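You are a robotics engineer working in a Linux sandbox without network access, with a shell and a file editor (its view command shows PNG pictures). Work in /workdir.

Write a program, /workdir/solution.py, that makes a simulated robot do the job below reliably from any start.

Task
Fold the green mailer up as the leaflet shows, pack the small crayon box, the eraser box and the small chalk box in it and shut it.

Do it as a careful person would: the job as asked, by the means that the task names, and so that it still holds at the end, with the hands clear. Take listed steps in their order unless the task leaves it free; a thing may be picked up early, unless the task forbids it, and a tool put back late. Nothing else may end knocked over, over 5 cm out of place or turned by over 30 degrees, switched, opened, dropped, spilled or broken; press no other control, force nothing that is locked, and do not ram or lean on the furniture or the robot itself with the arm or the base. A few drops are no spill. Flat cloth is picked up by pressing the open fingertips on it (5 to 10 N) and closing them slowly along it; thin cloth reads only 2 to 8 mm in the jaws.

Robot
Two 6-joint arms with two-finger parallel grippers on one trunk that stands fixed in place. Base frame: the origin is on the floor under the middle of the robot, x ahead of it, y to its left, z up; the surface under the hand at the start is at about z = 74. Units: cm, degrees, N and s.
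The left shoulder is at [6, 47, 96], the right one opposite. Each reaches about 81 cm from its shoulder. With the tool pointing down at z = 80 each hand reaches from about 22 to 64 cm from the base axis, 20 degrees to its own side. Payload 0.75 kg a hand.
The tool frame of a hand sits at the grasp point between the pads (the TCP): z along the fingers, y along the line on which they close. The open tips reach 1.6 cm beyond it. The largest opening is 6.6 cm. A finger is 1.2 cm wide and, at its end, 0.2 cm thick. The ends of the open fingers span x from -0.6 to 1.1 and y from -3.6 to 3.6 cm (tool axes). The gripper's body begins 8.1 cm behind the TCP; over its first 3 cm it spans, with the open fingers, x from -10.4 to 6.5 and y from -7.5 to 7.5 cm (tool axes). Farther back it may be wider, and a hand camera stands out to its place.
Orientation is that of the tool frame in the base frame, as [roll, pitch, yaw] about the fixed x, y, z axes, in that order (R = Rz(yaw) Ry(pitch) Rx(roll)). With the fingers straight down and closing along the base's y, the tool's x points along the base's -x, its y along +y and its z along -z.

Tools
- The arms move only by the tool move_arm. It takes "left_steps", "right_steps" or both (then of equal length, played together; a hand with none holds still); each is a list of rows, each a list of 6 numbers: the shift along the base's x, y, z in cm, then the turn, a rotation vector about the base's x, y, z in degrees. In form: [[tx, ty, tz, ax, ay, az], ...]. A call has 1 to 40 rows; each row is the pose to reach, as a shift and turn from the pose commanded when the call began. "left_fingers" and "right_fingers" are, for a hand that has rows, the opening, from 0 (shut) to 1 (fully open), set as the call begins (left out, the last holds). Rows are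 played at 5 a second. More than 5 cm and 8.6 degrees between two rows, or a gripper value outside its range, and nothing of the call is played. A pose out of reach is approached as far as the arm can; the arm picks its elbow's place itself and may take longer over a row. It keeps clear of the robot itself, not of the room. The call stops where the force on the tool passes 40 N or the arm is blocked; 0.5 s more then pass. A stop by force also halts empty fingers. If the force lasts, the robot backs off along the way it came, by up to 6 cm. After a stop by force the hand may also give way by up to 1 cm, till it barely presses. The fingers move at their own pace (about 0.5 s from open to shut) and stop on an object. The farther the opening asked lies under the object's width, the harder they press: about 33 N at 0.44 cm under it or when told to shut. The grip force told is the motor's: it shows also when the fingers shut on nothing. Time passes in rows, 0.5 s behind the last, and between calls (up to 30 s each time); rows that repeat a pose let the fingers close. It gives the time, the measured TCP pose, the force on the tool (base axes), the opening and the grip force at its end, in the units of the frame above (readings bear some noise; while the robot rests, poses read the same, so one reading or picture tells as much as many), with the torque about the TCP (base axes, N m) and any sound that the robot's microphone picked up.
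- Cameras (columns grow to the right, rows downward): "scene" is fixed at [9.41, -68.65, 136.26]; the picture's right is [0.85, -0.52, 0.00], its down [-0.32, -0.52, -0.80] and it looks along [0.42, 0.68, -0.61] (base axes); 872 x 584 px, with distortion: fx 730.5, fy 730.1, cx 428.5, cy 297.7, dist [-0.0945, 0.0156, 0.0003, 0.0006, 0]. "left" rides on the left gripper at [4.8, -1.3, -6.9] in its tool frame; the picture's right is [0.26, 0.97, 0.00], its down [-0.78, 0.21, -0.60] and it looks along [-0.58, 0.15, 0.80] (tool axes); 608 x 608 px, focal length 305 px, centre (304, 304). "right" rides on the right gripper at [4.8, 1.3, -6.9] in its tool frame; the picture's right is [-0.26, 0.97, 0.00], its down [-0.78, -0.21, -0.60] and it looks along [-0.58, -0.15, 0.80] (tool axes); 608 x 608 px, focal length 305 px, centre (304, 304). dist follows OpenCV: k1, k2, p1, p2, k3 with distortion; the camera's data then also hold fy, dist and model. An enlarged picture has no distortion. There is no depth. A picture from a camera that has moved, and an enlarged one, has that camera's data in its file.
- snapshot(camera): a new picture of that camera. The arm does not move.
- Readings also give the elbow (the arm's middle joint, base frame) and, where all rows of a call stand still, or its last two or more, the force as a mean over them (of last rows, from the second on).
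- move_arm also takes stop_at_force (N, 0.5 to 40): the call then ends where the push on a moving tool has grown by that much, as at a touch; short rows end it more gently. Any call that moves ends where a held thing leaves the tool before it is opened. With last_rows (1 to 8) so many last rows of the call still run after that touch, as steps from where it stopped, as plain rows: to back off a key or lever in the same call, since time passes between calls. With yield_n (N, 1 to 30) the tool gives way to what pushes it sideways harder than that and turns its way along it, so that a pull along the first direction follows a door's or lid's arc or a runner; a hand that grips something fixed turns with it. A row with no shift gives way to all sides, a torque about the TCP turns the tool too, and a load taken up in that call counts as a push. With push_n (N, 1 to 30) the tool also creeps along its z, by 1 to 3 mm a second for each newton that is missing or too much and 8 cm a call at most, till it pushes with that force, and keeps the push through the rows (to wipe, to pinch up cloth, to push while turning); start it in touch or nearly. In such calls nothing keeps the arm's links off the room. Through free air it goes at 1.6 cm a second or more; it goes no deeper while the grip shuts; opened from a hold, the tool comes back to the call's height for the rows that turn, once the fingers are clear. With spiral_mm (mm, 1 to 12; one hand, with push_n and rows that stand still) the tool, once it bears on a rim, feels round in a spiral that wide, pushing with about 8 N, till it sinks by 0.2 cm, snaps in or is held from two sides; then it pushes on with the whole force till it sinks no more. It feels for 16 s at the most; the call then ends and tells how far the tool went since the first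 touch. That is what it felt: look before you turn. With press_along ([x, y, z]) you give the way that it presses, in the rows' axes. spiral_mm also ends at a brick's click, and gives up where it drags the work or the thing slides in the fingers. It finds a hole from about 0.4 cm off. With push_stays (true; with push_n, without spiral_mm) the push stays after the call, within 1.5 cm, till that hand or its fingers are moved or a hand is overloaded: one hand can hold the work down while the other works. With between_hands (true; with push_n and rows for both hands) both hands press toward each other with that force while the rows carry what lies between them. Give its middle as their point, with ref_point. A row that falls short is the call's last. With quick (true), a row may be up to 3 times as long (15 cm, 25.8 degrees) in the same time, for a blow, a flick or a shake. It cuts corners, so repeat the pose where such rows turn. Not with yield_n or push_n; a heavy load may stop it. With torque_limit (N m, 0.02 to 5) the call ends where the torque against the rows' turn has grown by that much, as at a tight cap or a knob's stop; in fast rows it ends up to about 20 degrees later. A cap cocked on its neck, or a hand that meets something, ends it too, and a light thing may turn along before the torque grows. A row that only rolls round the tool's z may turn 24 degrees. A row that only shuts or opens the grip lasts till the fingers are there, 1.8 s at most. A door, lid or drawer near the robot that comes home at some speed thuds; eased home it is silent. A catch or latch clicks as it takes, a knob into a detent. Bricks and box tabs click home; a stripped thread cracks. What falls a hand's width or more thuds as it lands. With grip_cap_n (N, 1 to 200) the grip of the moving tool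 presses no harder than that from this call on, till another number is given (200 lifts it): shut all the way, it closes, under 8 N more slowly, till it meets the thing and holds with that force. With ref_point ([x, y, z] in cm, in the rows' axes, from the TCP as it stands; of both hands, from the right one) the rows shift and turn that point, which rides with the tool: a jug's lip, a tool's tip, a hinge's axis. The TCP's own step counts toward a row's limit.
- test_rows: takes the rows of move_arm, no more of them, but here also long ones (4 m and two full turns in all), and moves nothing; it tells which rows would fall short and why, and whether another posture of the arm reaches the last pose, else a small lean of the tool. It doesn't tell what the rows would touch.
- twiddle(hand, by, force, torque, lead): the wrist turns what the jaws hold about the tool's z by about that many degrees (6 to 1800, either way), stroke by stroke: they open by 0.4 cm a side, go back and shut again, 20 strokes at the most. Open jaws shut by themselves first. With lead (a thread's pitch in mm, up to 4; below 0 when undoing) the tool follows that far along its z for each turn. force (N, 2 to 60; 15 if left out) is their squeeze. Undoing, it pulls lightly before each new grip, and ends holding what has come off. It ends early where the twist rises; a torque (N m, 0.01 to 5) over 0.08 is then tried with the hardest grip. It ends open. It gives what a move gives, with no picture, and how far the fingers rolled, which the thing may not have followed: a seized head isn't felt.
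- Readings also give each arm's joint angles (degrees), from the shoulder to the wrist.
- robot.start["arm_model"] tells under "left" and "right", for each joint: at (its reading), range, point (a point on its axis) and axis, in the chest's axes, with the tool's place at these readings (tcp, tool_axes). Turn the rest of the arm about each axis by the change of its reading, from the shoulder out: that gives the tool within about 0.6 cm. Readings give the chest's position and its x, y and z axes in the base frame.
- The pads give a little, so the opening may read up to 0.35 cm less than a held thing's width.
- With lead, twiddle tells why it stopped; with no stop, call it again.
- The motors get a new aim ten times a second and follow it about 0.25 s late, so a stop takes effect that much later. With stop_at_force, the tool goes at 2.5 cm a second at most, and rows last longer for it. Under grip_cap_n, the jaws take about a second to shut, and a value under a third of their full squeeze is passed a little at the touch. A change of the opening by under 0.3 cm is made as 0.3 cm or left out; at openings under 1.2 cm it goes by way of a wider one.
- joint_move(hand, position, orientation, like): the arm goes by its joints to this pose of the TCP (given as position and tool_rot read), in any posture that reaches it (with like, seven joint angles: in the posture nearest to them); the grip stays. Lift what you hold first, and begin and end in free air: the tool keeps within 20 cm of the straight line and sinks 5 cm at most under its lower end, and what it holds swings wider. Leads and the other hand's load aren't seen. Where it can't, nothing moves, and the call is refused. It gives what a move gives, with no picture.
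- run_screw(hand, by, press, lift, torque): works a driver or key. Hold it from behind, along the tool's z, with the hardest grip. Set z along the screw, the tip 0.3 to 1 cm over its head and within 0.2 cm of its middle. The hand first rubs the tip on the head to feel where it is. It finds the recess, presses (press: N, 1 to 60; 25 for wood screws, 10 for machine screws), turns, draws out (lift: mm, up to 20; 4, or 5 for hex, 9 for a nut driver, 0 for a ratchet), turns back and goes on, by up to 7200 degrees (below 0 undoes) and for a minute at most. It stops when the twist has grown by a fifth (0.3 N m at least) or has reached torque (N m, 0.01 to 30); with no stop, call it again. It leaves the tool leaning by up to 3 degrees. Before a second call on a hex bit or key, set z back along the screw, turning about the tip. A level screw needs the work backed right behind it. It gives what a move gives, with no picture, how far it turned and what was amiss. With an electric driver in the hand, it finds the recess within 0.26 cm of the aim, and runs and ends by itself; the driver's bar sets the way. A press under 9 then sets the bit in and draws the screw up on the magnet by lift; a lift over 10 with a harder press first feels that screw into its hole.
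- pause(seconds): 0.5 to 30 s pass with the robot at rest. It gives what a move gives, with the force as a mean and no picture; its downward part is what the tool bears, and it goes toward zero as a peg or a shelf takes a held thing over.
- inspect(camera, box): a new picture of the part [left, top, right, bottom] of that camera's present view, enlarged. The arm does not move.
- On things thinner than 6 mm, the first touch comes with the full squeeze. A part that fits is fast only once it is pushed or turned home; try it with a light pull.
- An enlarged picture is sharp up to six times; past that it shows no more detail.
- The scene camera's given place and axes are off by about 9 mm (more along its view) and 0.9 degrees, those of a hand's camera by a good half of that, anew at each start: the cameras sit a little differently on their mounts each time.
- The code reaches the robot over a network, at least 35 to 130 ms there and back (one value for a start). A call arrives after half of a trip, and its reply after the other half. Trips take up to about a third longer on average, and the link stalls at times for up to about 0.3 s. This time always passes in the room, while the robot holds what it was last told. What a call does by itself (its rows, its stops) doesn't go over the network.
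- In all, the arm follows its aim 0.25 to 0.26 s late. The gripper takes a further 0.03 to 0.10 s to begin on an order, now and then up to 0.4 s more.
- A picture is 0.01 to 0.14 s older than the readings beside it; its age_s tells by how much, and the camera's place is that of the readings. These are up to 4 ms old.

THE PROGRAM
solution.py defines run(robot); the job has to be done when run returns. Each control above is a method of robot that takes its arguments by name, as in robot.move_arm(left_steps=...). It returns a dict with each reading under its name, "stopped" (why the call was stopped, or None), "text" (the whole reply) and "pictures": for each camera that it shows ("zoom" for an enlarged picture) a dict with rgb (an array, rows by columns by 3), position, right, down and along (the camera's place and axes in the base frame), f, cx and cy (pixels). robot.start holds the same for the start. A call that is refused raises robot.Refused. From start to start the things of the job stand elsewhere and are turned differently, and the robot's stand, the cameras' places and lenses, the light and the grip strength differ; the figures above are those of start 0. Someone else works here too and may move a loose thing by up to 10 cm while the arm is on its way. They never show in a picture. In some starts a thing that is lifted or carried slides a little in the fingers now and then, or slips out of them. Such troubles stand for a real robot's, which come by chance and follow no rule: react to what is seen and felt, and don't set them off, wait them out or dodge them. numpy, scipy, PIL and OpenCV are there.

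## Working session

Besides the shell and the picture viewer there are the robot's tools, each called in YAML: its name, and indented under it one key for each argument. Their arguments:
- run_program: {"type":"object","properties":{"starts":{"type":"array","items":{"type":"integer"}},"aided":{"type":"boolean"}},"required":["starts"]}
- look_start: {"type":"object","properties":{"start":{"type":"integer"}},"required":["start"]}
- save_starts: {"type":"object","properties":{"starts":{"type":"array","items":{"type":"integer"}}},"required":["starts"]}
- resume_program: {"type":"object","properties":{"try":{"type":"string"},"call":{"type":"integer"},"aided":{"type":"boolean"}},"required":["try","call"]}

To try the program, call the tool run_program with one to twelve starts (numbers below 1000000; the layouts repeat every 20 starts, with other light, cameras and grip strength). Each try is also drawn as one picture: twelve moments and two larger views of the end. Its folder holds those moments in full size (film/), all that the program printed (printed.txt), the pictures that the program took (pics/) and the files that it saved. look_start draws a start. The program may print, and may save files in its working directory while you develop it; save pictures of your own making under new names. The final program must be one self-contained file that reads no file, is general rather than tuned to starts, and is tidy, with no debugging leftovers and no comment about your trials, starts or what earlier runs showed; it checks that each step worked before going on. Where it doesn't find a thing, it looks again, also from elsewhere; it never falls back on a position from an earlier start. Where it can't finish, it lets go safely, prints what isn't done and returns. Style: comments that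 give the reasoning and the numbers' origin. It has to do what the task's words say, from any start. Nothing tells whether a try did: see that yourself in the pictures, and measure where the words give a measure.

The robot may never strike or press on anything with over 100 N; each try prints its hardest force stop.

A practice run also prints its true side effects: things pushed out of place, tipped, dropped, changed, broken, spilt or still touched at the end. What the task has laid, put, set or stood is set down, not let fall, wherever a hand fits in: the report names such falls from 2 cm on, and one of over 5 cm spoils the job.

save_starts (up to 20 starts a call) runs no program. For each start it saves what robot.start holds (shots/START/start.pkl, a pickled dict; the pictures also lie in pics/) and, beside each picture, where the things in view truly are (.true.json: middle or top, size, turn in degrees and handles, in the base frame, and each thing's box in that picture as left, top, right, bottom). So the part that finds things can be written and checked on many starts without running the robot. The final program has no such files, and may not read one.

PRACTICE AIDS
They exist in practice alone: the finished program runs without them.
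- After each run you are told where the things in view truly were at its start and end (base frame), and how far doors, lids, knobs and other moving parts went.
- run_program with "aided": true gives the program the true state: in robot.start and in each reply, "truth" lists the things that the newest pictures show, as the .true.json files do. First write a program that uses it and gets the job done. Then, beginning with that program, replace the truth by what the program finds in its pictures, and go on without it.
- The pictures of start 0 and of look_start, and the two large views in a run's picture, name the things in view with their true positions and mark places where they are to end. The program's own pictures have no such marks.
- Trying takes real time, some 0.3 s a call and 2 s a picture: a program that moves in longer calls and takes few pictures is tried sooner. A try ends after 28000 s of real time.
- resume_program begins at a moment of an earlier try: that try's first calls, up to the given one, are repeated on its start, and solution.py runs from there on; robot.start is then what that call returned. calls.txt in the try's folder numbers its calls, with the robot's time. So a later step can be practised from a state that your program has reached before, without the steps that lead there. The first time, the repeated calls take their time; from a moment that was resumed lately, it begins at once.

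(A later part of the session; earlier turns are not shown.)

```bash
cd /workdir; cat src/g_work.py src/h_walls.py
```

```text
from f_survey import *

# ----------------------------------------------------------------------------------------------
# Working on the mailer. Poses from here on are in the mailer's axes; they are written for the
# right hand and mirrored for the left.
# ----------------------------------------------------------------------------------------------

END = {"left": "L", "right": "R"}

# Fingers straight down, named by the side that the hand's camera is on.
CAM_LEFT, CAM_FRONT, CAM_RIGHT, CAM_BACK = (rz(a) @ DOWN for a in (0, 90, 180, -90))

# From here a hand's camera has the whole mailer in view, also with the lid upright.
WATCH = Pose((21, 0, 13), ry(25) @ CAM_RIGHT)

# Where a hand takes a panel to hold the mailer (flat coordinates), and the creases' angles then.
GRIPS = {
    "front": (Pose((3.5, -7.75, 0), rx(90) @ ry(28) @ CAM_LEFT), dict(front=84)),
    "lid": (Pose((7.0, 14.15, 0), attitude((-sin(55), -cos(55), 0), (-cos(55), sin(55), 0))), dict(back=92, lid=0)),
    "tuck": (Pose((6.2, 23.73, 0), attitude((-sin(75), -cos(75), 0), (-cos(75), sin(75), 0))), dict(back=90, lid=0, tuck=0)),
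}

# A crease gives back a third of its fold, and takes about 5 s to set.
SETTING_ROWS = 24


def sided(side, pose):
    if side == "right":
        return pose
    mirror = np.diag([-1.0, 1, 1])
    return Pose(mirror @ pose.p, mirror @ pose.R @ np.diag([1.0, -1, 1]))


def finger_at(point, R, opening, outward):
    """Tip pose that puts the inner edge of one fingertip on `point`: that of the finger on the `outward` side."""
    y = R[:, 1] * np.sign(R[:, 1] @ np.asarray(outward, float))
    return Pose(np.asarray(point, float) - y * opening / 2, R)


def grip(side, part, angles):
    return sided(side, folded(angles)[part] @ GRIPS[part][0])


def near(a, b, distance, angle):
    return np.all(np.less(a.gap(b), (distance, angle)))


class Work(Rig):
    """The robot and what it believes of the mailer: its pose `box` and its creases' `angles`."""

    def __init__(self, robot):
        super().__init__(robot)
        self.box, self.angles = None, dict.fromkeys(NAMES[1:], 0.0)

    def go(self, paths, fingers=None, **options):
        self.move({s: [self.box @ p for p in (path if isinstance(path, list) else [path])] for s, path in paths.items()},
                  fingers, **options)

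    def at(self, side):
        return self.box.inv() @ self.hands[side].aim

    def tip(self, side):
        return self.box.inv() @ self.hands[side].tip

    def lag(self, side, most):
        """By how much a pushing hand stays behind its aim."""
        lag = self.at(side).p - self.tip(side).p
        return lag * min(1, most / (np.linalg.norm(lag) + 1e-9))

    def swing(self, side, start, goal):
        return [self.box.inv() @ p for p in self.hands[side].swing(self.box @ start, self.box @ goal)]

    def route(self, side, goal):
        """Waypoints to `goal` that do all turning beyond the hand's own end of the mailer."""
        def outside(pose):
            x, y, z = sided(side, pose).p
            return Pose((-SIDE[side] * max(x, 21), max(y, -3), max(z, 11)), pose.R)

        start = outside(self.at(side))
        return [start] + self.swing(side, start, outside(goal)) + [goal]

    def travel(self, side, goal, opening):
        self.go({side: self.route(side, goal)}, {side: opening}, free=True)

    def look(self, *creases, hands=tuple(SIDE), or_else=()):
        """Fits the model anew. The named creases may be far from what was believed, and `or_else` lists
        other sets of angles that the last action may have left. Returns how far the mailer has moved."""
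        views, fits = [self.view(c) for c in ("scene", *hands) if c not in self.holding], []
        for other in ({}, *or_else):
            pose, angles = climb(views, self.box, {**self.angles, **other}, creases)
            doubts = {n: 6 if n in creases else 2 for n in angles}
            fits.append(Fit([copy(v) for v in views], pose, angles, (0.6, 0.6, 0.01, 0.01, 0.01, 2), (0.1, 0.2), doubts))
        fit = max(fits, key=lambda f: f.support - len(f.against))
        note(self, views, creases, fits, fit)
        check(fit.support > 80 and fit.agreement > 0.6, "the mailer does not look as it should")
        moved = vec(1, 0.2) @ self.box.gap(fit.pose)
        self.box, self.angles = on_table(*fit.pose.p[:2], fit.pose.yaw), fit.angles
        return moved

    def approach(self, side, goal, opening, *creases):
        """Goes to `goal`, just short of the work, and looks from there."""
        self.travel(side, goal, opening)
        check(self.look(*creases) < 3, "the mailer has moved")

    def watch(self, *sides):
        self.go({s: self.route(s, sided(s, WATCH)) for s in sides}, free=True)

    def open_and_leave(self, side, opening, distance=8):
        tip = self.tip(side)
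        self.holding.pop(side, None)
        self.go({side: tip}, {side: opening}, rest=2, grip_cap_n=200)
        self.go({side: backed(tip, distance)}, step=2, free=True)

    def shut_on_card(self, side, pose):
        """The card reads 0.2 cm between the pads."""
        self.go({side: pose}, {side: 0}, rest=3, grip_cap_n=200)
        check(0.08 < self.hands[side].opening < 0.5, "the fingers missed the card")

    def bend(self, side, crease, *angles, **options):
        """The holding hand swings its panel through these angles of the crease."""
        part, held = self.holding[side], self.at(side)
        on_panel = folded(self.angles)[part].inv() @ held
        self.go({side: [folded({**self.angles, crease: a})[part] @ on_panel for a in angles]}, **options)
        self.angles[crease] = angles[-1]

    def let_go(self):
        for side, part in list(self.holding.items()):
            if part == "front":
                # Friction keeps the wall up to 11 degrees beyond where it springs to: it is left at the inner end of that band.
                self.go({side: [grip(side, part, dict(front=a)) for a in (92, 88)]}, step=1)
                self.angles["front"] = 88
            elif self.angles["lid"] < -6:
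                self.bend(side, "lid", 3, step=1)
            self.open_and_leave(side, 3.5)
            self.watch(side)

    def hold(self, side, part, place):
        """The hand takes the mailer by that panel, slides it to `place` and keeps it down on the table."""
        if self.holding.get(side) != part:
            self.let_go()
            self.approach(side, backed(grip(side, part, self.angles), 8), 3.0 if part == "front" else 5.0, "front", "back")
            pose = grip(side, part, self.angles)
            self.go({side: [backed(pose, 5), pose]}, step=2, free=True)
            self.shut_on_card(side, pose)
            self.holding[side] = part
            self.angles.update(GRIPS[part][1])
            self.go({side: grip(side, part, self.angles).shifted(0, 0, -0.1 - self.hands[side].depth(5))}, step=1)
        if not near(self.box, place, 1.0, 3):
            in_hand = self.hands[side].tip.inv() @ self.box
            try:
                self.move({side: place @ self.at(side)}, step=2)
            finally:
                box = self.hands[side].tip @ in_hand
                self.box = on_table(*box.p[:2], box.yaw)
            check(self.hands[side].opening > 0.08, "the mailer slipped out of the fingers")

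    def recover(self):
        """After trouble both hands draw back along their fingers, and the mailer is looked at afresh."""
        for side in sorted(SIDE, key=lambda s: s in self.holding):
            x, y, z = self.tip(side).p
            if abs(x) < 20 and abs(y) < 27 and z < 22 or z < 6:
                self.open_and_leave(side, max(self.hands[side].opening, 2.5 * (self.hands[side].opening > 0.08)))
            self.holding.pop(side, None)
        self.look(*NAMES[1:], hands=())
        self.watch(*SIDE)
        self.look(*NAMES[1:])
from g_work import *

# ----------------------------------------------------------------------------------------------
# The front and the back wall
# ----------------------------------------------------------------------------------------------

# The blank is worked on here, clear of the tray and the leaflet, and turned so that the gripper's
# rail, which reaches 16 cm in front of the middle, keeps off the robot's platform.
FLAT = on_table(32.8, -20.5, -65)

OUTLINE = np.pad(np.vstack([p["outline"] for p in PANELS.values()]), ((0, 0), (0, 1)))


def next_stop(box):
    """The way to FLAT goes in turns of 40 degrees at most, between the platform (x 17) and the tray (y 2)."""
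    turn = wrap(FLAT.yaw - box.yaw)
    if abs(turn) <= 40:
        return FLAT
    yaw = box.yaw + turn / np.ceil(abs(turn) / 40)
    outline = on_table(0, 0, yaw)(OUTLINE)
    return on_table(max(FLAT.p[0], 18 - outline[:, 0].min()), min(FLAT.p[1], 1.1 - outline[:, 1].max()), yaw)


def on_blank(point):
    ring = point[:2] + [(1.3 * cos(a), 1.3 * sin(a)) for a in range(0, 360, 45)]
    return np.mean(np.any([within(p["outline"], ring) for p in PANELS.values()], 0)) > 0.8


def drag_paths(work, goal):
    """Tip poses (base frame) of two shut hands that lean outward, 18 cm apart, as they move the blank to `goal`."""
    stations = [work.box.toward(goal, t) for t in np.linspace(0, 1, 4)]
    across = work.box.toward(goal, 0.5).R.T @ (0, 1, 0)
    for offset, lean in ((9, 25), (12, 25), (15, 25), (12, 35), (15, 35), (17, 42), (12, 45)):
        points = {"left": across * offset, "right": across * (offset - 18)}
        paths = {s: [Pose(b(points[s] + (0, 0, CARD / 2)), rz(-90) @ sided(s, Pose(R=ry(lean if s == "left" else 25) @ CAM_RIGHT)).R)
                     for b in stations] for s in SIDE}
        if on_blank(points["left"]) and all(work.hands[s].reaches(p) for s in SIDE for p in paths[s]):
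            return paths
    raise Trouble("the flat mailer is out of reach")


def drag(work, goal):
    """The pads grip the card better than the card does the table, so two fingertips that press with 9 N steer it."""
    hands = work.hands
    work.move({s: hands[s].swing(hands[s].aim, p[0].shifted(0, 0, 8)) for s, p in drag_paths(work, goal).items()},
              dict.fromkeys(SIDE, 0), free=True)
    check(work.look() < 4, "the mailer has moved")
    paths = drag_paths(work, goal)
    work.move({s: p[0].shifted(0, 0, 0.8) for s, p in paths.items()}, free=True)
    paths = {s: [p.shifted(0, 0, -hands[s].depth(9)) for p in path] for s, path in paths.items()}
    work.move({s: p[0] for s, p in paths.items()}, step=1)
    work.move({s: p[1:] for s, p in paths.items()}, step=1.5)
    # The soft arms stay behind. That is made up for, but for the part with which they only pull at each other.
    lag = {s: np.clip(hands[s].aim.p - hands[s].tip.p, -1.5, 1.5) * (1, 1, 0) for s in SIDE}
    line = unit(hands["left"].tip.p - hands["right"].tip.p)
    strain = line * (line @ (lag["left"] - lag["right"])) / 2
    work.move({s: hands[s].aim.shifted(lag[s] - SIDE[s] * strain) for s in SIDE}, step=1)
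    work.box = goal
    work.move({s: [hands[s].tip.shifted(0, 0, z) for z in (0, 1, 8)] for s in SIDE}, step=1.5, free=True)


def lies_ready(box):
    """The rail's corner, at (4.2, -16), has to pass the platform by more than the 1 cm that the robot itself keeps."""
    return near(box, FLAT, 2, 8) and box((4.2, -16, 0))[0] > 18.7


def lay_ready(work):
    for _ in range(9):
        if lies_ready(work.box):
            return
        drag(work, next_stop(work.box))
        work.look()
    raise Trouble("the flat mailer did not follow the fingers")


def pinch_up(work, name, pinch, opening, guess, leans):
    """Raises a panel that lies flat or nearly so. One fingertip presses down just inside of its crease,
    the other shuts lightly on its free edge, and the hand leans about the first fingertip."""
    hand, angle = work.hands["right"], work.angles[name]

    def go(lean, width, fingers=None, **options):
        work.go({"right": pinch(lean, width).shifted(0, 0, -depth)}, fingers, **options)

    work.go({"right": pinch(leans[0], opening).shifted(0, 0, 0.7)}, {"right": opening}, free=True)
    depth = hand.depth(14) + 0.15
    go(leans[0], opening, step=1)
    depth += np.clip(hand.depth(16) + work.lag("right", 2)[2], -0.4, 0.4)
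    go(leans[0], guess, {"right": 0}, rest=5, grip_cap_n=10)
    # While the panel is still low, jaws that shut by a quarter have lost its edge. Later they shut as it tips over.
    least, lean = 0.75 * guess * (angle < 22), leans[0]
    for further in leans[1:]:
        if hand.opening >= least:
            lean = further
            go(lean, hand.opening, step=2)
    held = hand.opening >= least
    stands = held and hand.opening < 2
    if held:
        work.call("pause", seconds=5)
    lean = 5 if stands else lean / 2
    go(lean, hand.opening)
    # The press is eased first, or the opening fingers would shove the blank.
    eased, wide = pinch(lean, hand.opening).shifted(0, 0, 0.15), 2.5 if stands else opening
    work.go({"right": eased}, step=1)
    work.go({"right": eased}, {"right": wide}, rest=2, grip_cap_n=200)
    work.go({"right": [eased.shifted(0, 0, 0.6), pinch(5, opening).shifted(0, 0, 8)]}, step=2, free=True)
    work.angles[name] = 70 if stands else angle + (20 if held else 5)
    work.look(name, or_else=[{name: angle}])


def front_pinch(lean, opening):
    return finger_at((7, -4.85, CARD / 2), rx(2.5 - lean) @ CAM_RIGHT, opening, (0, 1, 0))


def front_fork(angle, radius=3.6):
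    """Astride the front wall. The hand never leans toward the robot, or its rail would meet the platform."""
    return Pose(folded({"front": angle})["front"]((7, -5.15 - radius, 0)), rx(90 - max(angle, 90)) @ CAM_RIGHT)


def raise_front(work):
    for _ in range(8):
        angle = work.angles["front"]
        if angle > 50:
            break
        lay_ready(work)
        if work.tip("left").p[0] > -19 or work.tip("left").p[2] > 16:
            work.watch("left")
        if not near(work.at("right"), front_pinch(5, 6.6).shifted(0, 0, 8), 4, 20):
            work.approach("right", front_pinch(5, 6.6).shifted(0, 0, 8), 6.6, "front")
        pinch_up(work, "front", front_pinch, 6.6, 6.1 - angle / 20, (0, 14, 27, 40) if angle < 9 else (5, 20, 35, 50))
    check(work.angles["front"] > 50, "the front wall does not come up")
    for _ in range(3):
        if work.angles["front"] > 80:
            return work.watch("right")
        angle = work.angles["front"]
        if not near(work.at("right"), front_fork(angle).shifted(0, 0, 5), 4, 20):
            work.approach("right", front_fork(angle).shifted(0, 0, 5), 4.5, "front")
        work.go({"right": [front_fork(angle).shifted(0, 0, z) for z in (4, 0)]}, {"right": 4.5}, step=2, free=True)
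        work.shut_on_card("right", front_fork(max(angle, 85)))
        # 147 degrees is as far as the rail lets the hand lean.
        work.go({"right": [front_fork(a) for a in (105, 125, 147)]}, rest=SETTING_ROWS)
        work.go({"right": [front_fork(a) for a in (125, 105, 92)]})
        work.open_and_leave("right", 3.0, 5)
        work.angles["front"] = 87
        work.look("front")
    check(work.angles["front"] > 80, "the front wall does not stay up")


def ear_pinch(lean, opening):
    return finger_at((8.5, 7.6, CARD / 2), ry(2.5 - lean) @ CAM_FRONT, opening, (-1, 0, 0))


def ear_fork(back, ear, camera_below):
    """Grip on the right back ear. No single grip lets the wrist roll all the way, so there are two."""
    slant, x, radius, roll = (25, 11.2, 2.8, 1) if camera_below else (47, 11.3, 3.0, -1)
    R = attitude((-cos(slant), -sin(slant), 0), (roll * sin(slant), -roll * cos(slant), 0))
    return folded({"back": back, "earBR": ear})["earBR"] @ Pose((x, 5.15 + radius, 0), R)


def raise_back(work):
    """The back wall has no free edge, so it is raised by its right ear."""
    if work.angles["back"] < 72 and not near(work.box, FLAT, 3.5, 12):
        work.hold("right", "front", FLAT)
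        work.let_go()
    if work.angles["back"] < 40:
        for _ in range(5):
            if work.angles["earBR"] > 17:
                break
            work.approach("right", ear_pinch(5, 5.8).shifted(0, 0, 8), 5.8, "earBR")
            pinch_up(work, "earBR", ear_pinch, 5.8, 5.3, (0, 16, 24, 32, 48))
        check(work.angles["earBR"] > 17, "the back ear does not come up")
        back = max(work.angles["back"], 0)
        # The fingers come at 55 degrees to keep the rail off the table; the lower one passes under the ear's edge.
        pose = ear_fork(back, 55 - back / 2, True)
        over = pose.shifted(-0.8 * folded({"back": back, "earBR": 55 - back / 2})["earBR"].R[:, 2])
        work.go({"right": work.swing("right", work.at("right"), backed(over, 6))}, {"right": 3.6}, free=True)
        work.go({"right": over}, step=1.5, free=True)
        work.shut_on_card("right", pose)
        path = [ear_fork(a, e, True) for a, e in ((15, 45), (30, 35), (50, 20), (70, 5), (90, 0), (105, -10)) if a > back]
        work.go({"right": path}, rest=SETTING_ROWS)
        work.go({"right": [ear_fork(a, 0, True) for a in (85, 68)]})
        work.open_and_leave("right", 3.0, 6)
        work.angles.update(back=57, earBR=0)
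    for _ in range(3):
        if work.angles["back"] > 72:
            return
        work.approach("right", backed(ear_fork(max(work.angles["back"], 50), 0, False), 6), 3.5, "back", "earBR")
        check(work.angles["back"] > 40, "the back wall does not come up")
        pose = ear_fork(max(work.angles["back"], 50), work.angles["earBR"], False)
        work.go({"right": pose}, step=2, free=True)
        work.shut_on_card("right", pose)
        work.go({"right": [ear_fork(a, e, False) for a, e in ((90, 0), (120, -10), (142, -22))]}, rest=SETTING_ROWS)
        work.go({"right": [ear_fork(a, e, False) for a, e in ((120, -10), (100, 0), (88, 0))]})
        work.open_and_leave("right", 3.0, 6)
        work.angles.update(back=82, earBR=-4)
        work.watch("right")
        work.look("back")
    check(work.angles["back"] > 72, "the back wall does not stay up")
```

```bash
cd /workdir; cat src/i_sides.py src/j_items.py
```

```text
from h_walls import *

# ----------------------------------------------------------------------------------------------
# Ears and side walls: one hand holds the mailer, the other works at its own end
# ----------------------------------------------------------------------------------------------

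# For each wall's ear: the hand's lean, the height of the push, and (ear's angle, hand's turn) on the way.
EAR_PATHS = {"back": (50, 1.3, ((-25, 15), (0, 15), (45, 10), (90, 0), (115, -6), (136, -12))),
             "front": (30, 2.3, ((-25, 10), (0, 10), (45, 5), (90, 0), (115, 0), (134, 0)))}


def ear_name(wall, side):
    return "ear" + wall[0].upper() + END[side]


def ear_push(side, wall, wall_angle, angle, yaw):
    lean, height, _ = EAR_PATHS[wall]
    toward, ear = 1 if wall == "back" else -1, ear_name(wall, "right")
    point = folded({wall: wall_angle, ear: angle})[ear]((9 + 3.7, toward * (5.15 + height), -0.55))
    return sided(side, Pose(point, rz(toward * yaw) @ ry(lean) @ CAM_RIGHT))


def fold_ears(work, side):
    """Shut fingers push each ear to 135 degrees, from where it springs back to about 76."""
    ears = [ear_name(wall, side) for wall in EAR_PATHS]
    for _ in range(3):
        todo = [wall for wall in EAR_PATHS if work.angles[ear_name(wall, side)] < 55]
        if not todo:
            return
        # The mailer is turned so that the working wrist stays clear of its stops and of its straight pose.
        work.hold(OTHER[side], "front", on_table(33, -20.3, -95 if side == "left" else -88))
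        work.approach(side, sided(side, WATCH), 0, "back", *ears)
        for wall in todo:
            path = [ear_push(side, wall, work.angles[wall], *k) for k in EAR_PATHS[wall][2]]
            work.go({side: work.route(side, backed(path[0], 6)) + path[:1]}, free=True)
            work.go({side: path[1:]}, step=1.5)
            work.go({side: path[-1].shifted(work.lag(side, 0.8))}, rest=SETTING_ROWS)
            work.go({side: path[4:1:-1] + [backed(path[2], 8)]}, step=1.5, free=True)
            work.angles[ear_name(wall, side)] = 76
        work.watch(side)
        work.look(*ears)
    raise Trouble(f"the {side} ears do not stay in")


def under_flap(side, x, z):
    return sided(side, finger_at((x, -1.5, z), ry(45) @ CAM_FRONT, 5.0, (1, 0, 0)))


def raise_flap(work, side):
    """The holding hand tips the mailer by 9 degrees, so that a finger gets under the flap. That finger
    stands the outer wall up and bends the rest over its top."""
    holder, end = OTHER[side], END[side]
    work.approach(side, under_flap(side, 24, 8), 5.0, "front")
    level, edge = work.at(holder), vec(-9.3, 0, 0)
    tipped = sided(side, Pose(edge, ry(-9)) @ Pose(-edge) @ sided(side, level.shifted(0, 0, 0.5)))
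    work.go({holder: tipped, side: under_flap(side, 24.5, 2.6)}, step=1.5)
    work.go({side: under_flap(side, 19.6, 2.8)}, step=1.5)
    arc = [under_flap(side, 9.3 + 10.3 * cos(a), 10.3 * sin(a)) for a in (22, 38, 55, 72, 88)]
    over = [under_flap(side, 9.3 - 4.55 * sin(a), 5.84 + 4.55 * cos(a)) for a in (15, 30, 45, 60, 75, 92)]
    work.go({holder: level, side: arc[0]}, step=1)
    work.go({side: arc[1:] + over}, step=2, rest=SETTING_ROWS)
    work.go({side: [over[3], under_flap(side, 9.3, 9.5), under_flap(side, 14, 8), under_flap(side, 19, 8)]}, step=2.5, free=True)
    work.angles.update({"outer" + end: 50, "top" + end: 42, "inner" + end: 8})


def astride(side, x, z, opening=6.6, lean=0, yaw=0):
    """The fingers on both sides of the side wall, placed by the inner one."""
    return sided(side, finger_at((x, -1.8, z), rz(yaw) @ ry(lean) @ CAM_BACK, opening, (-1, 0, 0)))


def lay_over(work, side):
    """The inner finger pushes on the flap, so that the outer wall stands up and the rest lies over the ears.
    A flap that has sprung out again stays curled: it is dragged by a spot just beyond its last crease."""
    rest, top, inner = (work.angles[name + END[side]] for name in ("outer", "top", "inner"))
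    curled = top + inner > 75

    def on_inner(outer, lean, yaw):
        x, _, z = folded(dict(outerR=outer, topR=top, innerR=inner))["innerR"]((17.1, 0, 0.3) if curled else (19.0, 0, -0.3))
        return astride(side, x, z, 6.6, lean, yaw)

    path = [on_inner(rest, 10, -12), on_inner(rest / 2 + 48, 5, 0), on_inner(96, 5, 0)]
    start = path[0].shifted(-0.7 * SIDE[side], 0, 1.2) if curled else on_inner(rest - 25, 10, -20)
    work.travel(side, start.shifted(-2 * SIDE[side], 0, 2), 6.6)
    work.go({side: [start] + path + [astride(side, 5.9, 4.9, lean=6)]}, step=1.5)


def clamp(work, side):
    """The jaws press the inner wall against the outer one; both and the ears between them then read 0.85 cm.
    Its tab drags on the bottom and has to rise by 0.4 cm: so they grip low, and rock to lift the inner pad."""
    hand = work.hands[side]
    for _ in range(4):
        height = 0.9 + np.clip(work.lag(side, 2)[2], -0.5, 0)
        work.go({side: astride(side, 8.45, height, 0.85, -5)}, {side: 0}, step=1, rest=3, grip_cap_n=200)
        if hand.opening > 1.15:
            work.go({side: astride(side, 8.45, 1.0, 0.85, 7)}, step=1, rest=2)
        if not 1.15 < hand.opening < 3:
            break
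        work.go({side: astride(side, 8.45, height, 0.85, 0)}, {side: hand.opening + 0.8}, step=1, rest=2)
    return 0.6 < hand.opening <= 1.15


def roll_flap(work, side):
    """The inner finger pushes the inner wall down inside. The jaws clamp it and draw it down till its tab
    catches in the slot: with a hard grip at first, then with one that slides."""
    end, hand = END[side], work.hands[side]
    lay_over(work, side)
    work.go({side: [astride(side, 5.9, 4.6, 3.9, 3), astride(side, 6.1, 1.6, 3.9)]}, {side: 3.9}, step=1)
    work.go({side: astride(side, 6.9, 0.9, 2.8, -5)}, {side: 2.8}, step=1)
    if clamp(work, side):
        work.go({side: astride(side, 8.45, 0.9 - hand.depth(17), 0.85, -5)}, step=0.5, rest=2)
        work.go({side: astride(side, 8.45, 0.9, 0.85)}, {side: 2.0}, step=1, rest=2)
        work.go({side: astride(side, 8.45, 2.0, 0.85, 3)}, step=1)
        work.go({side: work.at(side)}, {side: 0}, rest=5, grip_cap_n=12)
        work.go({side: astride(side, 8.45, 1.2 - hand.depth(17), 0.85)}, step=0.5, rest=2)
    work.go({side: work.tip(side)}, {side: hand.opening + 2.2}, step=1, rest=2, grip_cap_n=200)
    work.go({side: [astride(side, 8.3, 8, 0.85), astride(side, 15, 10, 0.85, 10, -20)]}, free=True)
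    work.angles.update({"outer" + end: 90, "top" + end: 80, "inner" + end: 100, "earF" + end: 90, "earB" + end: 90})


def press_home(work, side):
    """A press on the wall's top drives the tab through its slot; it clicks 0.5 cm below the first touch."""
    def above(x, z):
        return sided(side, Pose((x, -1.5, z), ry(50) @ CAM_FRONT))

    work.go({side: work.route(side, above(9, 8.5)) + [above(7.4, 6.3)]}, {side: 0}, free=True)
    work.go({side: above(7.4, 5.2 - work.hands[side].depth(12))}, step=0.5, rest=2)
    work.go({side: [above(7.4, 6.5), above(9, 8.5)]}, step=1.5, free=True)
    work.angles.update({"top" + END[side]: 88, "inner" + END[side]: 92})


def fold_side(work, side):
    holder, end = OTHER[side], END[side]
    creases = [name + end for name in ("outer", "top", "inner")]
    work.heard = ""
    for _ in range(4):
        if work.angles["outer" + end] < 35:
            work.hold(holder, "lid", on_table(33, -20.3, -90 if side == "right" else -93))
            raise_flap(work, side)
        # With its flap up the mailer can come nearer to the tray, and so into the left arm's reach.
        work.hold(holder, "lid", on_table(33, -20.3, -90) if side == "right" else on_table(35, -10, -90))
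        work.approach(side, sided(side, WATCH), 6.6, "front", *creases)
        if 35 <= work.angles["outer" + end] < 80:
            roll_flap(work, side)
            work.watch(side)
            work.look("front", *creases, or_else=[dict(zip(creases, (51, 50, 52)))])
        if work.angles["outer" + end] >= 80:
            press_home(work, side)
            if "click" in work.heard:
                return
            set_front_upright(work, side)
    raise Trouble(f"the {side} side wall does not click home")


def set_front_upright(work, side):
    """The tab only finds its slot while the front wall stands upright, and that may have sunk outward."""
    def before(y, z):
        return sided(side, Pose((6, y, z), ry(15) @ CAM_BACK))

    work.go({side: work.route(side, before(-8.5, 7.5)) + [before(-8.5, 4.5)]}, {side: 0}, free=True)
    work.go({side: before(-5.7, 4.5)}, step=1, rest=2)
    work.go({side: [before(-8, 4.5), before(-8, 9)]}, step=2, free=True)
    work.angles["front"] = 90
from i_sides import *

# ----------------------------------------------------------------------------------------------
# Seeing the three small boxes
# ----------------------------------------------------------------------------------------------
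# A box's axes: origin in the middle of its underside, x across, y along it. Its colour is a sector
# of tints: (hue, spread about it, least strength). `x` and `roll` say how it is laid into the mailer.

Item = namedtuple("Item", "name size colour x roll")

ITEMS = (
    Item("eraser box", (4.2, 6.2, 1.6), (-5, 20, 0.08), 5.0, -16),
    Item("chalk box", (3.6, 8.4, 1.6), (152, 25, 0.1), -5.3, 16),
    Item("crayon box", (5.0, 9.0, 1.7), (-85, 14, 0.25), -0.3, 0),
)

CUBE = np.array([(x, y, z) for z in (0, 1) for x, y in ((-0.5, -0.5), (0.5, -0.5), (0.5, 0.5), (-0.5, 0.5))])
TRAY_FLOOR = TABLE + 0.4


def table_tint(view):
    """The camera's colour cast, from the pale table."""
    pale = (view.bright > 110) & (np.abs(view.tint).max(2) < 0.25)
    return np.median(view.tint[pale], 0) if pale.any() else np.zeros(2)


class ItemViews:
    """Some views with their votes for one box's colour. Dark things have no vote: they may hide the box."""

    def __init__(self, item, views, cast):
        self.item, self.views, self.votes, self.on_pale = item, views, [], []
        hue, spread, least = item.colour
        for view in views:
            # Where the picture is burnt out, it has no cast either.
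            tint = view.tint - cast * (view.rgb.min(2, keepdims=True) < 245)
            along, across = np.moveaxis(tint @ rz(hue)[:2, :2], 2, 0)
            own = (along > least) & (np.abs(across) < 0.02 + along * np.tan(np.radians(spread))) & (view.bright > 45)
            self.votes.append(np.where(own, 1.0, -1.0 * (view.bright > 75)))
            self.on_pale.append(np.where(own | (np.hypot(along, across) < 0.12), self.votes[-1], 0))

    def shares(self, pose):
        """For each view, the shares of the box's silhouette that vote for and against it, and its size in
        pixels. The printed band along the top is left out."""
        body, band, out = pose(CUBE * self.item.size), pose(CUBE[4:] * self.item.size * (0.48, 1, 1)), []
        for view, vote in zip(self.views, self.votes):
            if view.depth(body).min() < 1.5:
                continue
            hull, strip = (cv2.convexHull(np.round(view.project(P) * 16).astype(np.int32)) for P in (body, band))
            mask = np.zeros(vote.shape, np.uint8)
            cv2.fillConvexPoly(mask, hull, 1, shift=4)
            cv2.fillConvexPoly(mask, strip, 0, shift=4)
            inside, area = vote[mask > 0], cv2.contourArea(hull) / 256 - cv2.contourArea(strip) / 256 + 1
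            out.append((np.sum(inside > 0) / area, np.sum(inside < 0) / area, area))
        return np.array(out or [(0, 0, 1)])

    def fit(self, pose, spread):
        """The pose near `pose` that takes in most votes, and the share of the box that is then seen. `spread`
        gives the likely shifts and turns in the box's own axes; going that far costs 1 % of the silhouette."""
        free = np.flatnonzero(spread)
        sizes = self.shares(pose)[:, 2].mean()

        def moved(x):
            return pose @ nudge(np.eye(6)[free].T @ (x * np.take(spread, free)))

        def cost(x):
            pro, contra, area = self.shares(moved(x)).T
            return 0.01 * x @ x - (pro - contra) @ area / sizes

        x = np.zeros(len(free))
        for size in (1, -0.5, 0.2):
            simplex = np.vstack([x, x + size * np.eye(len(x))])
            x = minimize(cost, x, method="Nelder-Mead", options=dict(initial_simplex=simplex, xatol=0.02, fatol=0.002)).x
        return moved(x), self.shares(moved(x))[:, 0].max()

    def find(self):
        """The box as it lies flat anywhere in view, and the share of it that is seen. It shows as two
        stripes of its colour on the pale tray or table, which tells it from the gloss on the wooden floor."""
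        stripes = [(CUBE[:4, :2] * (0.3, 1) + (x, 0)) * self.item.size[:2] for x in (-0.35, 0.35)]
        pose, share = match(self.views, self.on_pale, TRAY_FLOOR + 1.3, stripes, range(0, 180, 10))
        if share < 0.2:
            return pose, 0.0
        return self.fit(Pose((*pose.p[:2], TRAY_FLOOR), pose.R), (1, 1, 0.2, 0, 0, 10))
```

```bash
cd /workdir; cat src/k_pack.py src/l_close.py src/z_run.py dev/ex.py dev/dv.py dev/lg
```

```text
from j_items import *

# ----------------------------------------------------------------------------------------------
# Packing: the right hand holds the lid, the left lays the boxes side by side on the bottom
# ----------------------------------------------------------------------------------------------

# As far from the tray as the left arm reaches into the mailer.
PACKING = on_table(33.5, -9.2, -107)

# With the hand leaning to the front by LEAN and the lid leaning back by 9 degrees, the gripper
# passes between lid and front wall when its tip is at y = LANE.
LEAN, LANE = 27, 0.7

LOOKOUTS = [Pose(p, rx(-lean) @ DOWN) for *p, lean in (
    (33, 20, 96, 0), (45, 20, 96, 0), (32, 34, 95, 0), (30, 8, 100, 25), (41, 8, 100, 25), (50, 30, 92, 0))]


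def grasp(lean):
    """Across the box, 0.7 cm over its underside, and as far back as suits LANE."""
    return Pose((0, 0.45, 0.7), rx(lean) @ CAM_FRONT)


def swing_to(work, goal, fingers=None):
    hand = work.hands["left"]
    work.move({"left": hand.swing(hand.aim, goal)}, fingers, free=True)


def seek(work, item):
    """Looks from more and more places till the box is seen well. Returns its pose and the camera's cast."""
    views = []
    for lookout in LOOKOUTS:
        swing_to(work, lookout, {"left": FULL_OPENING})
        views.append(work.view("left"))
        work.cast = table_tint(views[0])
        pose, share = ItemViews(item, views[-2:], work.cast).find()
        log("seek", item.name, pose.p, pose.yaw, share)
        if share > 0.6:
            return pose


def plan_grasp(hand, pose):
    """The box's pose, turned end for end if need be, and a lean at which the hand can take it."""
    ends = sorted((pose, pose @ Pose(R=rz(180))), key=lambda p: wrist_distance("left", p @ grasp(LEAN)))
    for lean in (LEAN, 20, 12, 36, 4, 45):
        for end in ends:
            tip = end @ grasp(lean)
            if all(hand.reaches(p) for p in (tip, backed(tip, 9), tip.shifted(0, 0, 6))):
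                return end, lean
    raise Trouble("a box lies out of reach")


def pick(work, item, pose):
    """Closes in on the box in three stages, with a look before each, as it may have been moved. Returns the grip's lean."""
    hand = work.hands["left"]
    pose, lean = plan_grasp(hand, pose)
    swing_to(work, backed(pose @ grasp(lean), 9), {"left": min(item.size[0] + 2, FULL_OPENING)})
    for distance, most in ((3.5, 2.0), (0, 0.8), (0, 0.6)):
        seen, share = ItemViews(item, [work.view("left")], work.cast).fit(pose, (1, 1, 0.15, 0, 0, 8))
        log("pick", distance, pose.inv()(seen.p), wrap(seen.yaw - pose.yaw), share, "off", truth_off(item.name, seen))
        if share < 0.5 or not near(seen, pose, most, 12):
            work.move({"left": backed(hand.aim, max(0, 86 - hand.aim.p[2]))}, step=2, free=True)
            raise Trouble(f"the {item.name} is not where it was")
        pose = Pose((*seen.p[:2], np.clip(seen.p[2], TABLE, TRAY_FLOOR + 0.3)), seen.R)
        work.move({"left": backed(pose @ grasp(lean), distance)}, step=1.5, free=True)
    # 15 N holds the box, yet lets it swivel between the pads as it is laid down.
    work.move({"left": hand.aim}, {"left": 0}, rest=5, grip_cap_n=15)
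    work.holding["left"] = item.name
    return hand.aim, lean


def in_hand(work, item, held):
    """The box's pose in the hand, from its picture; the jaws have set it square and in the middle."""
    hand = work.hands["left"]
    check(abs(hand.opening - item.size[0]) < 0.5, f"the {item.name} is not in the fingers")
    seen, share = ItemViews(item, [work.view("left")], work.cast).fit(hand.tip @ held, (0.1, 1.5, 0.7, 15, 2, 2))
    log("in hand", (held.inv() @ hand.tip.inv() @ seen).p, rotvec((held.inv() @ hand.tip.inv() @ seen).R), share)
    return hand.tip.inv() @ seen if share > 0.5 else held


def lay_in(work, item, held):
    """The outer boxes go in rolled a little, so that the outer finger's back clears the side wall."""
    width, length, _ = item.size

    def laid(held):
        # Laid flat, the box has to leave the tuck 0.5 cm at the front wall.
        tip = held.inv().p * (0, 1, 1)
        y = np.clip(LANE - tip[1], length / 2 - 4.45, 4.9 - length / 2)
        return Pose((item.x, y, CARD / 2 + width / 2 * sin(abs(item.roll))), ry(item.roll)) @ Pose(tip, rx(LEAN) @ CAM_FRONT)

    def pitch(held):
        return np.degrees(np.arcsin((rx(LEAN) @ CAM_FRONT @ held.R)[2, 1]))

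    goal = laid(held)
    over = 7.3 + length / 2 * sin(abs(pitch(held)))
    beside = Pose((-21, -3, goal.p[2] + over), goal.R)
    swing_to(work, work.box @ beside)
    if not near(work.box, PACKING, 1.0, 3):
        work.hold("right", "lid", PACKING)
        work.look(hands=())
    try:
        work.go({"left": [beside, goal.shifted(0, -0.3, over)]}, free=True)
        held = in_hand(work, item, held)
        goal = laid(held)
        check(abs(goal.p[1] - LANE) < 0.7 and goal.p[2] < 2.6 and abs(pitch(held)) < 40, f"the {item.name} has slid in the fingers")
        work.go({"left": [goal.shifted(0, 0, z) for z in (over - 0.5, 3.5)]}, step=1.5)
        check(work.lag("left", 3)[2] > -1 and abs(pitch(in_hand(work, item, held)) - pitch(held)) < 20, f"the {item.name} caught on the rim")
        work.go({"left": goal.shifted(work.lag("left", 0.5) * (1, 1, 0))}, step=1)
        del work.holding["left"]
        work.go({"left": work.at("left").shifted(0, 0, min(1.5, max(0, -0.3 - work.lag("left", 3)[2])))}, {"left": width + 0.5}, rest=3)
    finally:
        x, y, z = work.at("left").p
        if x > -12:
            out = Pose((x + np.tan(np.radians(item.roll)) * (8 - min(z, 8)) * 0.7, y - 0.3, beside.p[2]), goal.R)
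            work.go({"left": [out, beside]}, step=2, free=True)


def put_back(work, tip):
    """Sets a box down again where it was taken, feeling for the tray, as it may hang lower in the fingers now."""
    hand = work.hands["left"]
    work.holding.pop("left", None)
    if hand.opening > 1:
        swing_to(work, tip.shifted(0, 0, 6))
        work.move({"left": tip.shifted(0, 0, 0.2)}, step=1)
        work.move({"left": hand.tip}, {"left": min(hand.opening + 1.5, FULL_OPENING)}, rest=3)
    work.move({"left": hand.tip.shifted(0, 0, max(0, 84 - hand.tip.p[2]))}, step=2, free=True)


def lies_inside(work, item):
    """Whether the box's colour shows through the mailer's opening, on a fifth of its area at least."""
    work.travel("left", sided("left", Pose((8, -2, 17), ry(15) @ CAM_RIGHT)), FULL_OPENING)
    seen = ItemViews(item, [work.view("left")], work.cast)
    work.watch("left")
    opening = work.box([(x, y, 4.0) for x in np.arange(-8.4, 8.5, 0.2) for y in np.arange(-5, 5.1, 0.2)])
    area = 0.04 * np.sum(sample(seen.votes[0], seen.views[0].project(opening)) > 0)
    log("inside", item.name, area)
    return area > 0.12 * item.size[0] * item.size[1]


def pack(work, item):
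    work.hold("right", "lid", PACKING)
    if work.angles["lid"] > -6:
        work.bend("right", "lid", -9, step=1)
    work.approach("left", sided("left", WATCH), FULL_OPENING)
    pose = seek(work, item)
    if pose is None:
        return check(lies_inside(work, item), f"the {item.name} was not found")
    # The gripper needs 15 cm between the box and the tip of the lid's left wing.
    short = 15 - np.linalg.norm((pose.p - work.box((-13.1, 6, 0)))[:2])
    if short > 0:
        work.hold("right", "lid", PACKING.shifted(0, -min(short + 1.5, 14), 0))
    tip, lean = pick(work, item, pose)
    try:
        check(abs(work.hands["left"].opening - item.size[0]) < 0.5, f"the fingers missed the {item.name}")
        work.move({"left": tip.shifted(0, 0, 6)}, step=2, free=True)
        lay_in(work, item, grasp(lean).inv())
    except Trouble:
        put_back(work, tip)
        raise
from k_pack import *

# ----------------------------------------------------------------------------------------------
# Wings, tuck and lid
# ----------------------------------------------------------------------------------------------

# Here the left arm reaches round its wing, and at CLOSING the right one.
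LEFT_WING, CLOSING = on_table(34, -10, -102), on_table(33, -11, -76)

# (wing's angle, hand's turn, distance of the push from the crease). From 160 degrees a wing springs back to 93.
WING_PATH = ((-25, 20, 3.8), (0, 18, 3.8), (35, 8, 3.9), (65, -2, 4.0), (95, -12, 4.0), (125, -24, 3.9), (157, -35, 3.8))


def lid_part(name, lid, **angles):
    return folded({"back": 90, "lid": lid, **angles})[name]


def wing_push(side, angle, yaw, distance=3.8):
    point = lid_part("wingR", 0, wingR=angle)((8.26 + distance, 16.66, -0.35))
    return sided(side, Pose(point, rz(yaw) @ ry(42) @ CAM_RIGHT))


def fold_wing(work, side):
    """The other hand keeps the lid upright by its tuck, and shut fingers push the wing round."""
    wing, path = "wing" + END[side], [wing_push(side, *k) for k in WING_PATH]
    for _ in range(3):
        work.hold(OTHER[side], "tuck", LEFT_WING if side == "left" else CLOSING)
        work.approach(side, sided(side, WATCH), 0, wing)
        if work.angles[wing] > 72:
            return
        work.go({side: work.route(side, backed(path[0], 5)) + path[:1]}, free=True)
        work.go({side: path[1:3]}, step=1.5)
        for pose in path[3:]:
            work.go({side: pose.shifted(work.lag(side, 1.2))}, step=1.5)
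        work.go({side: path[-1].shifted(work.lag(side, 1.2))}, rest=SETTING_ROWS)
        clear = wing_push(side, 70, -5)
        work.go({side: [path[5], path[4], clear, backed(clear, 8)]}, step=1.5, free=True)
        work.angles[wing] = 93
    raise Trouble(f"the {side} wing does not stay in")


def backstop(y):
    return sided("left", Pose((2.5, y, 3.2), rz(42) @ ry(57) @ CAM_FRONT))


def set_backstop(work):
    """The left fingers stand behind the back wall, or bending the tuck and the lid would push the mailer away."""
    if not near(work.at("left"), backstop(5.75), 0.7, 5):
        work.go({"left": work.route("left", backstop(8).shifted(-8, 0, 0)) + [backstop(7)]}, {"left": 0}, free=True)
        work.go({"left": backstop(5.75)}, step=1)


def clear_backstop(work):
    work.go({"left": [backstop(7.5), backstop(8.5).shifted(-8, 0, 1), Pose((-21, 4, 12), backstop(0).R)]}, step=2, free=True)


def fold_tuck(work):
    """The hand rolls the tuck to 108 degrees, as far as the wings let it; it springs back to 57."""
    for _ in range(3):
        if work.angles["tuck"] > 40:
            return
        work.hold("right", "tuck", CLOSING)
        work.approach("left", sided("left", WATCH), 0)
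        set_backstop(work)
        rolled = [grip("right", "tuck", dict(back=90, tuck=a)) for a in (20, 45, 70, 90, 108)]
        work.go({"right": [pose.shifted(0, 0, -0.3) for pose in rolled]}, step=2, rest=SETTING_ROWS)
        work.go({"right": rolled[3:1:-1]}, step=2)
        work.open_and_leave("right", 2.0, 9)
        work.angles["tuck"] = 57
        work.look("tuck", hands=("right",))
    check(work.angles["tuck"] > 40, "the tuck does not stay bent")


CAGE = 4.3

# (lid's angle, tuck's angle, hand's pitch): the tuck is bent far enough to pass inside of the front wall.
CAGE_PATH = ((5, 105, -12), (18, 110, -6), (33, 111, 4), (48, 111, 16), (62, 110, 28))


def cage(lid, tuck, pitch):
    """One fingertip lies on the tuck and the other, CAGE from it, on the lid: so the hand sets both angles."""
    top, flap = lid_part("lid", lid), lid_part("tuck", lid, tuck=tuck)
    corner, across = top((-1, 20.93, 0)), rx(pitch) @ (0, CAGE, 0)
    on_top, on_flap = corner - top.R[:, 2] * CARD / 2, corner - flap.R[:, 2] * CARD / 2
    down_flap, _ = np.linalg.solve(np.c_[flap.R[1:, 1], top.R[1:, 1]], (on_top - on_flap - across)[1:])
    return Pose(on_flap + min(down_flap, 4.1) * flap.R[:, 1] + across / 2, rx(pitch) @ CAM_RIGHT)


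def lid_press(lid, pitch, opening):
    """The same hand, placed by the fingertip that lies on the lid."""
    return finger_at(lid_part("lid", lid)((-1, 17.16, -CARD / 2)), rx(pitch) @ CAM_RIGHT, opening, (0, 1, 0))


def swing_lid_down(work):
    lid, tuck = work.angles["lid"], work.angles["tuck"]
    if not near(work.box, CLOSING, 5, 15) and lid < 20 and tuck < 20:
        work.hold("right", "tuck", CLOSING)
    set_backstop(work)
    path = [cage(lid, t, max(-12, lid + t / 2 - 88)) for t in (tuck - 15, tuck + 10, max(tuck + 15, 90))]
    start = work.at("right")
    start = start.shifted(0, 0, max(0, 23 - start.p[2]))
    work.go({"right": [start] + work.swing("right", start, path[0].shifted(0, 0, 4)) + path[:1]}, {"right": CAGE}, free=True)
    work.go({"right": path[1:] + [cage(*k) for k in CAGE_PATH if k[0] > lid + 3] + [lid_press(72, 24, CAGE)]}, step=1)
    # From 72 degrees on the front wall keeps the tuck in, and the finger that did so can leave.
    work.go({"right": [lid_press(*k, 4.8) for k in ((80, 9), (88, -5), (91, -15))]}, {"right": 4.8}, step=1)
    work.go({"right": work.at("right").shifted(0, 0, -work.hands["right"].depth(3) + min(0, work.lag("right", 1)[2]))}, step=0.5, rest=5)
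    work.go({"right": [work.at("right").shifted(0, 0, z) for z in (1.5, 9)]}, step=1.5, free=True)
    work.angles.update(lid=90, tuck=91)


def shut_lid(work):
    for _ in range(3):
        if work.angles["lid"] < 84:
            swing_lid_down(work)
            clear_backstop(work)
        work.watch(*SIDE)
        work.call("pause", seconds=5)
        work.look("lid", or_else=[dict(lid=45, tuck=70)])
        if work.angles["lid"] >= 84:
            return
    raise Trouble("the lid does not stay shut")
from l_close import *

# ----------------------------------------------------------------------------------------------
# The job, in the leaflet's order
# ----------------------------------------------------------------------------------------------


def find_mailer(work):
    work.box = survey(work)


STEPS = [
    ("find the flat mailer", find_mailer),
    ("fold the front wall up", raise_front),
    ("fold the back wall up", raise_back),
    ("fold the left ears in", fold_ears, "left"),
    ("fold the right ears in", fold_ears, "right"),
    ("roll the right side wall", fold_side, "right"),
    ("roll the left side wall", fold_side, "left"),
    *((f"pack the {item.name}", pack, item) for item in ITEMS),
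    ("fold the left wing in", fold_wing, "left"),
    ("fold the right wing in", fold_wing, "right"),
    ("fold the tuck", fold_tuck),
    ("shut the lid", shut_lid),
]


def proceed(work, first=0, last=99):
    for k, (name, step, *arguments) in list(enumerate(STEPS))[first:last + 1]:
        work.step = k
        log("STEP", k, name)
        for attempt in range(4):
            try:
                if attempt and work.box:
                    work.recover()
                step(work, *arguments)
                break
            except Trouble as trouble:
                log("TROUBLE", trouble)
                print(f"{name}: {trouble}")
                stop_here()
        else:
            return
from dv import *
import importlib, traceback
for _f in sorted(glob.glob('/workdir/src/[g-z]_*.py')): globals().update({k:v for k,v in vars(importlib.import_module(os.path.basename(_f)[:-3])).items() if not k.startswith('__')})
TN={'front':'front wall','back':'back wall','lid':'lid','tuck':'tuck flap'}
for _e,_s in (('L','left'),('R','right')): TN.update({'earF'+_e:_s+' front ear','earB'+_e:_s+' back ear','outer'+_e:_s+' outer wall','top'+_e:_s+' wall top','inner'+_e:_s+' inner wall','wing'+_e:_s+' lid wing'})
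class S: tol=2.5; ang={}; things={}; troubles=0; limit=99; t0=time.time(); inside=False
def ang(name):
    t=tget('green mailer '+name); return t['now'] if t else None
def changed():
    out=[]
    for k,n in TN.items():
        a=ang(n)
        if a is not None and abs(a-S.ang.get(k,0))>S.tol: S.ang[k]=a; out.append(f'{k}={a:.0f}')
    for t in Dev.truth or []:
        if 'now' not in t and 'centre' in t and t['name'].split()[-1] in ('mailer','box','tray'):
            v=np.r_[t['centre'],t.get('yaw',0)/5,t.get('tilt',0)/5]; n=t['name'].replace('small ','').replace('green ','').split()[0]
            if n not in S.things or np.abs(v-S.things[n]).max()>0.35:
                S.things[n]=v; out.append(f"{n}({t['centre'][0]},{t['centre'][1]},{t['centre'][2]},{t.get('yaw',0):.0f},{t.get('tilt',0):.0f})")
    return ' '.join(out)
def caller():
    for f in traceback.extract_stack()[::-1]:
        if f.name not in ('caller','move','go','logged_move','note','look','travel','approach'): return f'{f.name}:{f.lineno}'
_move=Rig.move
def logged_move(self,paths,fingers=None,**kw):
    self.robot.save()
    try: _move(self,paths,fingers,**kw)
    finally:
        R=self.box.R.T if self.box else np.eye(3); s=[]
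        for k in paths:
            h=self.hands[k]
            if not kw.get('free'): s.append(f"{k[0]} e{(R@(h.tip.p-h.aim.p)).round(1)} F{(R@h.force).round(0)} w{h.opening}")
        c=changed()
        if s or c: log(caller(),' | '.join(s),c)
Rig.move=logged_move
def note(work,views,creases,fits,fit):
    t=tget('green mailer'); d=(fit.pose.p[:2]-t['centre'][:2]).round(2) if t else None
    tr={k:ang(n) for k,n in TN.items()}
    bad={k:(round(fit.angles[k]),round(a)) for k,a in tr.items() if a is not None and (abs(fit.angles[k]-a)>7 or k in creases[:4])}
    log('LOOK',caller(),len(views),fit.support,f'{fit.agreement:.2f}',[f.support-len(f.against) for f in fits] if len(fits)>1 else '','moved',work.box.inv()(fit.pose.p)[:2].round(1),f'{wrap(fit.pose.yaw-work.box.yaw):.0f}',
        'off',d,f"{wrap(fit.pose.yaw-t['yaw']):.1f}" if t else f'at {fit.pose.p[:2]} {fit.pose.yaw:.0f}',bad if t else {k:round(fit.angles[k]) for k in creases})
    os.makedirs('looks',exist_ok=True)
    pickle.dump(dict(cams=[(Dev.n-len(views)+i+1,c) for i,c in enumerate(work.cams[-len(views):])],box=work.box,angles=work.angles,creases=creases,truth=(t,tr),fit=(fit.pose,fit.angles)),open(f'looks/{Dev.n}.pkl','wb'))
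builtins.note=note
_view=Rig.view
def logged_view(self,camera):
    v=_view(self,camera); self.cams=getattr(self,'cams',[])[-3:]+[(camera,v.pose)]; return v
Rig.view=logged_view
def stop_here():
    S.troubles+=1
    if S.troubles>S.limit: raise SystemExit('too many troubles')
builtins.stop_here=stop_here
def begin(robot,run=None,n=0,limit=99):
    robot=Dev(robot,n); S.ang={}; S.things={}; S.troubles=0; S.limit=limit; S.t0=time.time()
    if run is None: rig=Work(robot)
    else:
        rig=load(run,n); rig.robot=robot; rig.__class__=Work
    Dev.obj=rig
    return rig
def finish(rig):
    rig.robot.save(); log('END',changed(),f'{time.time()-S.t0:.0f}s cpu {time.process_time():.0f}',Dev.spent)
def zoom(rig,half=120,at=(0,0,5)):
    v=View(dict(rig.robot.start['pictures']['scene']) if 'scene' in rig.robot.start.get('pictures',{}) else rig.robot.snapshot(camera='scene')['pictures']['scene'])
    u,w=v.project(rig.box(at)); u=np.clip(u,half*1.5,872-half*1.5); w=np.clip(w,half,584-half)
    rig.call('inspect',camera='scene',box=[int(u-half*1.5),int(w-half),int(u+half*1.5),int(w+half)])
builtins.zoom=zoom
def truth_off(name,pose):
    t=tget(name) or tget('small '+name)
    return f"{(pose.p-np.array(t['centre'])+(0,0,0.8)).round(2)} {(pose.yaw-t['yaw'])%180-90:.1f}" if t else None
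builtins.truth_off=truth_off
"""dev harness: logging, state pickles for resume"""
import sys, pickle, os, builtins, time, glob
import numpy as np
sys.path.insert(0,'/workdir/src')
np.set_printoptions(precision=2,suppress=True,linewidth=220)
_f=None
def log(*a):
    global _f
    if _f is None: _f=open('log.txt','a')
    if a and a[0]=='STEP': Dev.obj.robot.save(True)
    print(f'[{Dev.n}]',*[f'{x:.2f}' if isinstance(x,(float,np.floating)) else x for x in a],file=_f,flush=True)
builtins.log=log
class Dev:
    spent={}; n=0; obj=None; truth=None; last=None
    def __init__(s,robot,n=0):
        s._r=robot; s.start=robot.start; s.Refused=robot.Refused; Dev.n=n; Dev.obj=None
        global _f; _f=None
        os.makedirs('st',exist_ok=True); Dev.truth=robot.start.get('truth'); Dev.last=robot.start
    def save(s,force=False):
        if Dev.obj is not None and (force or not os.path.exists(f'st/{Dev.n}.pkl')): pickle.dump(Dev.obj,open(f'st/{Dev.n}.pkl','wb'))
    def __reduce__(s): return (type(None),())
    def __getattr__(s,name):
        f=getattr(s._r,name)
        def g(**kw):
            t0=time.time(); r=f(**kw); Dev.n+=1; Dev.spent[name]=Dev.spent.get(name,np.zeros(2))+(1,time.time()-t0)
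            if 'truth' in r: Dev.truth=r['truth']
            if 'left_position' in r: Dev.last=r
            if r.get('stopped'): log('STOPPED',r['stopped'])
            for l in r.get('text','').split('\n'):
                if 'out of reach' in l or 'sound' in l or 'heard' in l: log('NOTE',l[:220])
            with open('texts.txt','a') as t: t.write(f'--- {Dev.n} {name} { {k:v for k,v in kw.items() if "steps" not in k} }\n{r.get("text")}\n')
            return r
        return g
def load(run,n):
    d=glob.glob(f'/workdir/runs/{run}*')[0]
    return pickle.load(open(f'{d}/st/{n}.pkl','rb'))
def tangles():
    return ' '.join(f"{t['name'].replace('green mailer ','').replace('left','L').replace('right','R')}={t['now']}" for t in Dev.truth or [] if 'now' in t)
def tget(name):
    for t in Dev.truth or []:
        if t['name']==name: return t
#!/bin/bash
cd /workdir/runs; d=$(ls -d [0-9]* | tail -1); [ -n "$2" ] && d=$(ls -d $2*); echo $d; sed 's/  */ /g; s/\[ /[/g; s/ \]/]/g; s/np.float64//g; s/\. / /g; s/\.\]/]/g' $d/log.txt | cut -c1-${1:-230}
```

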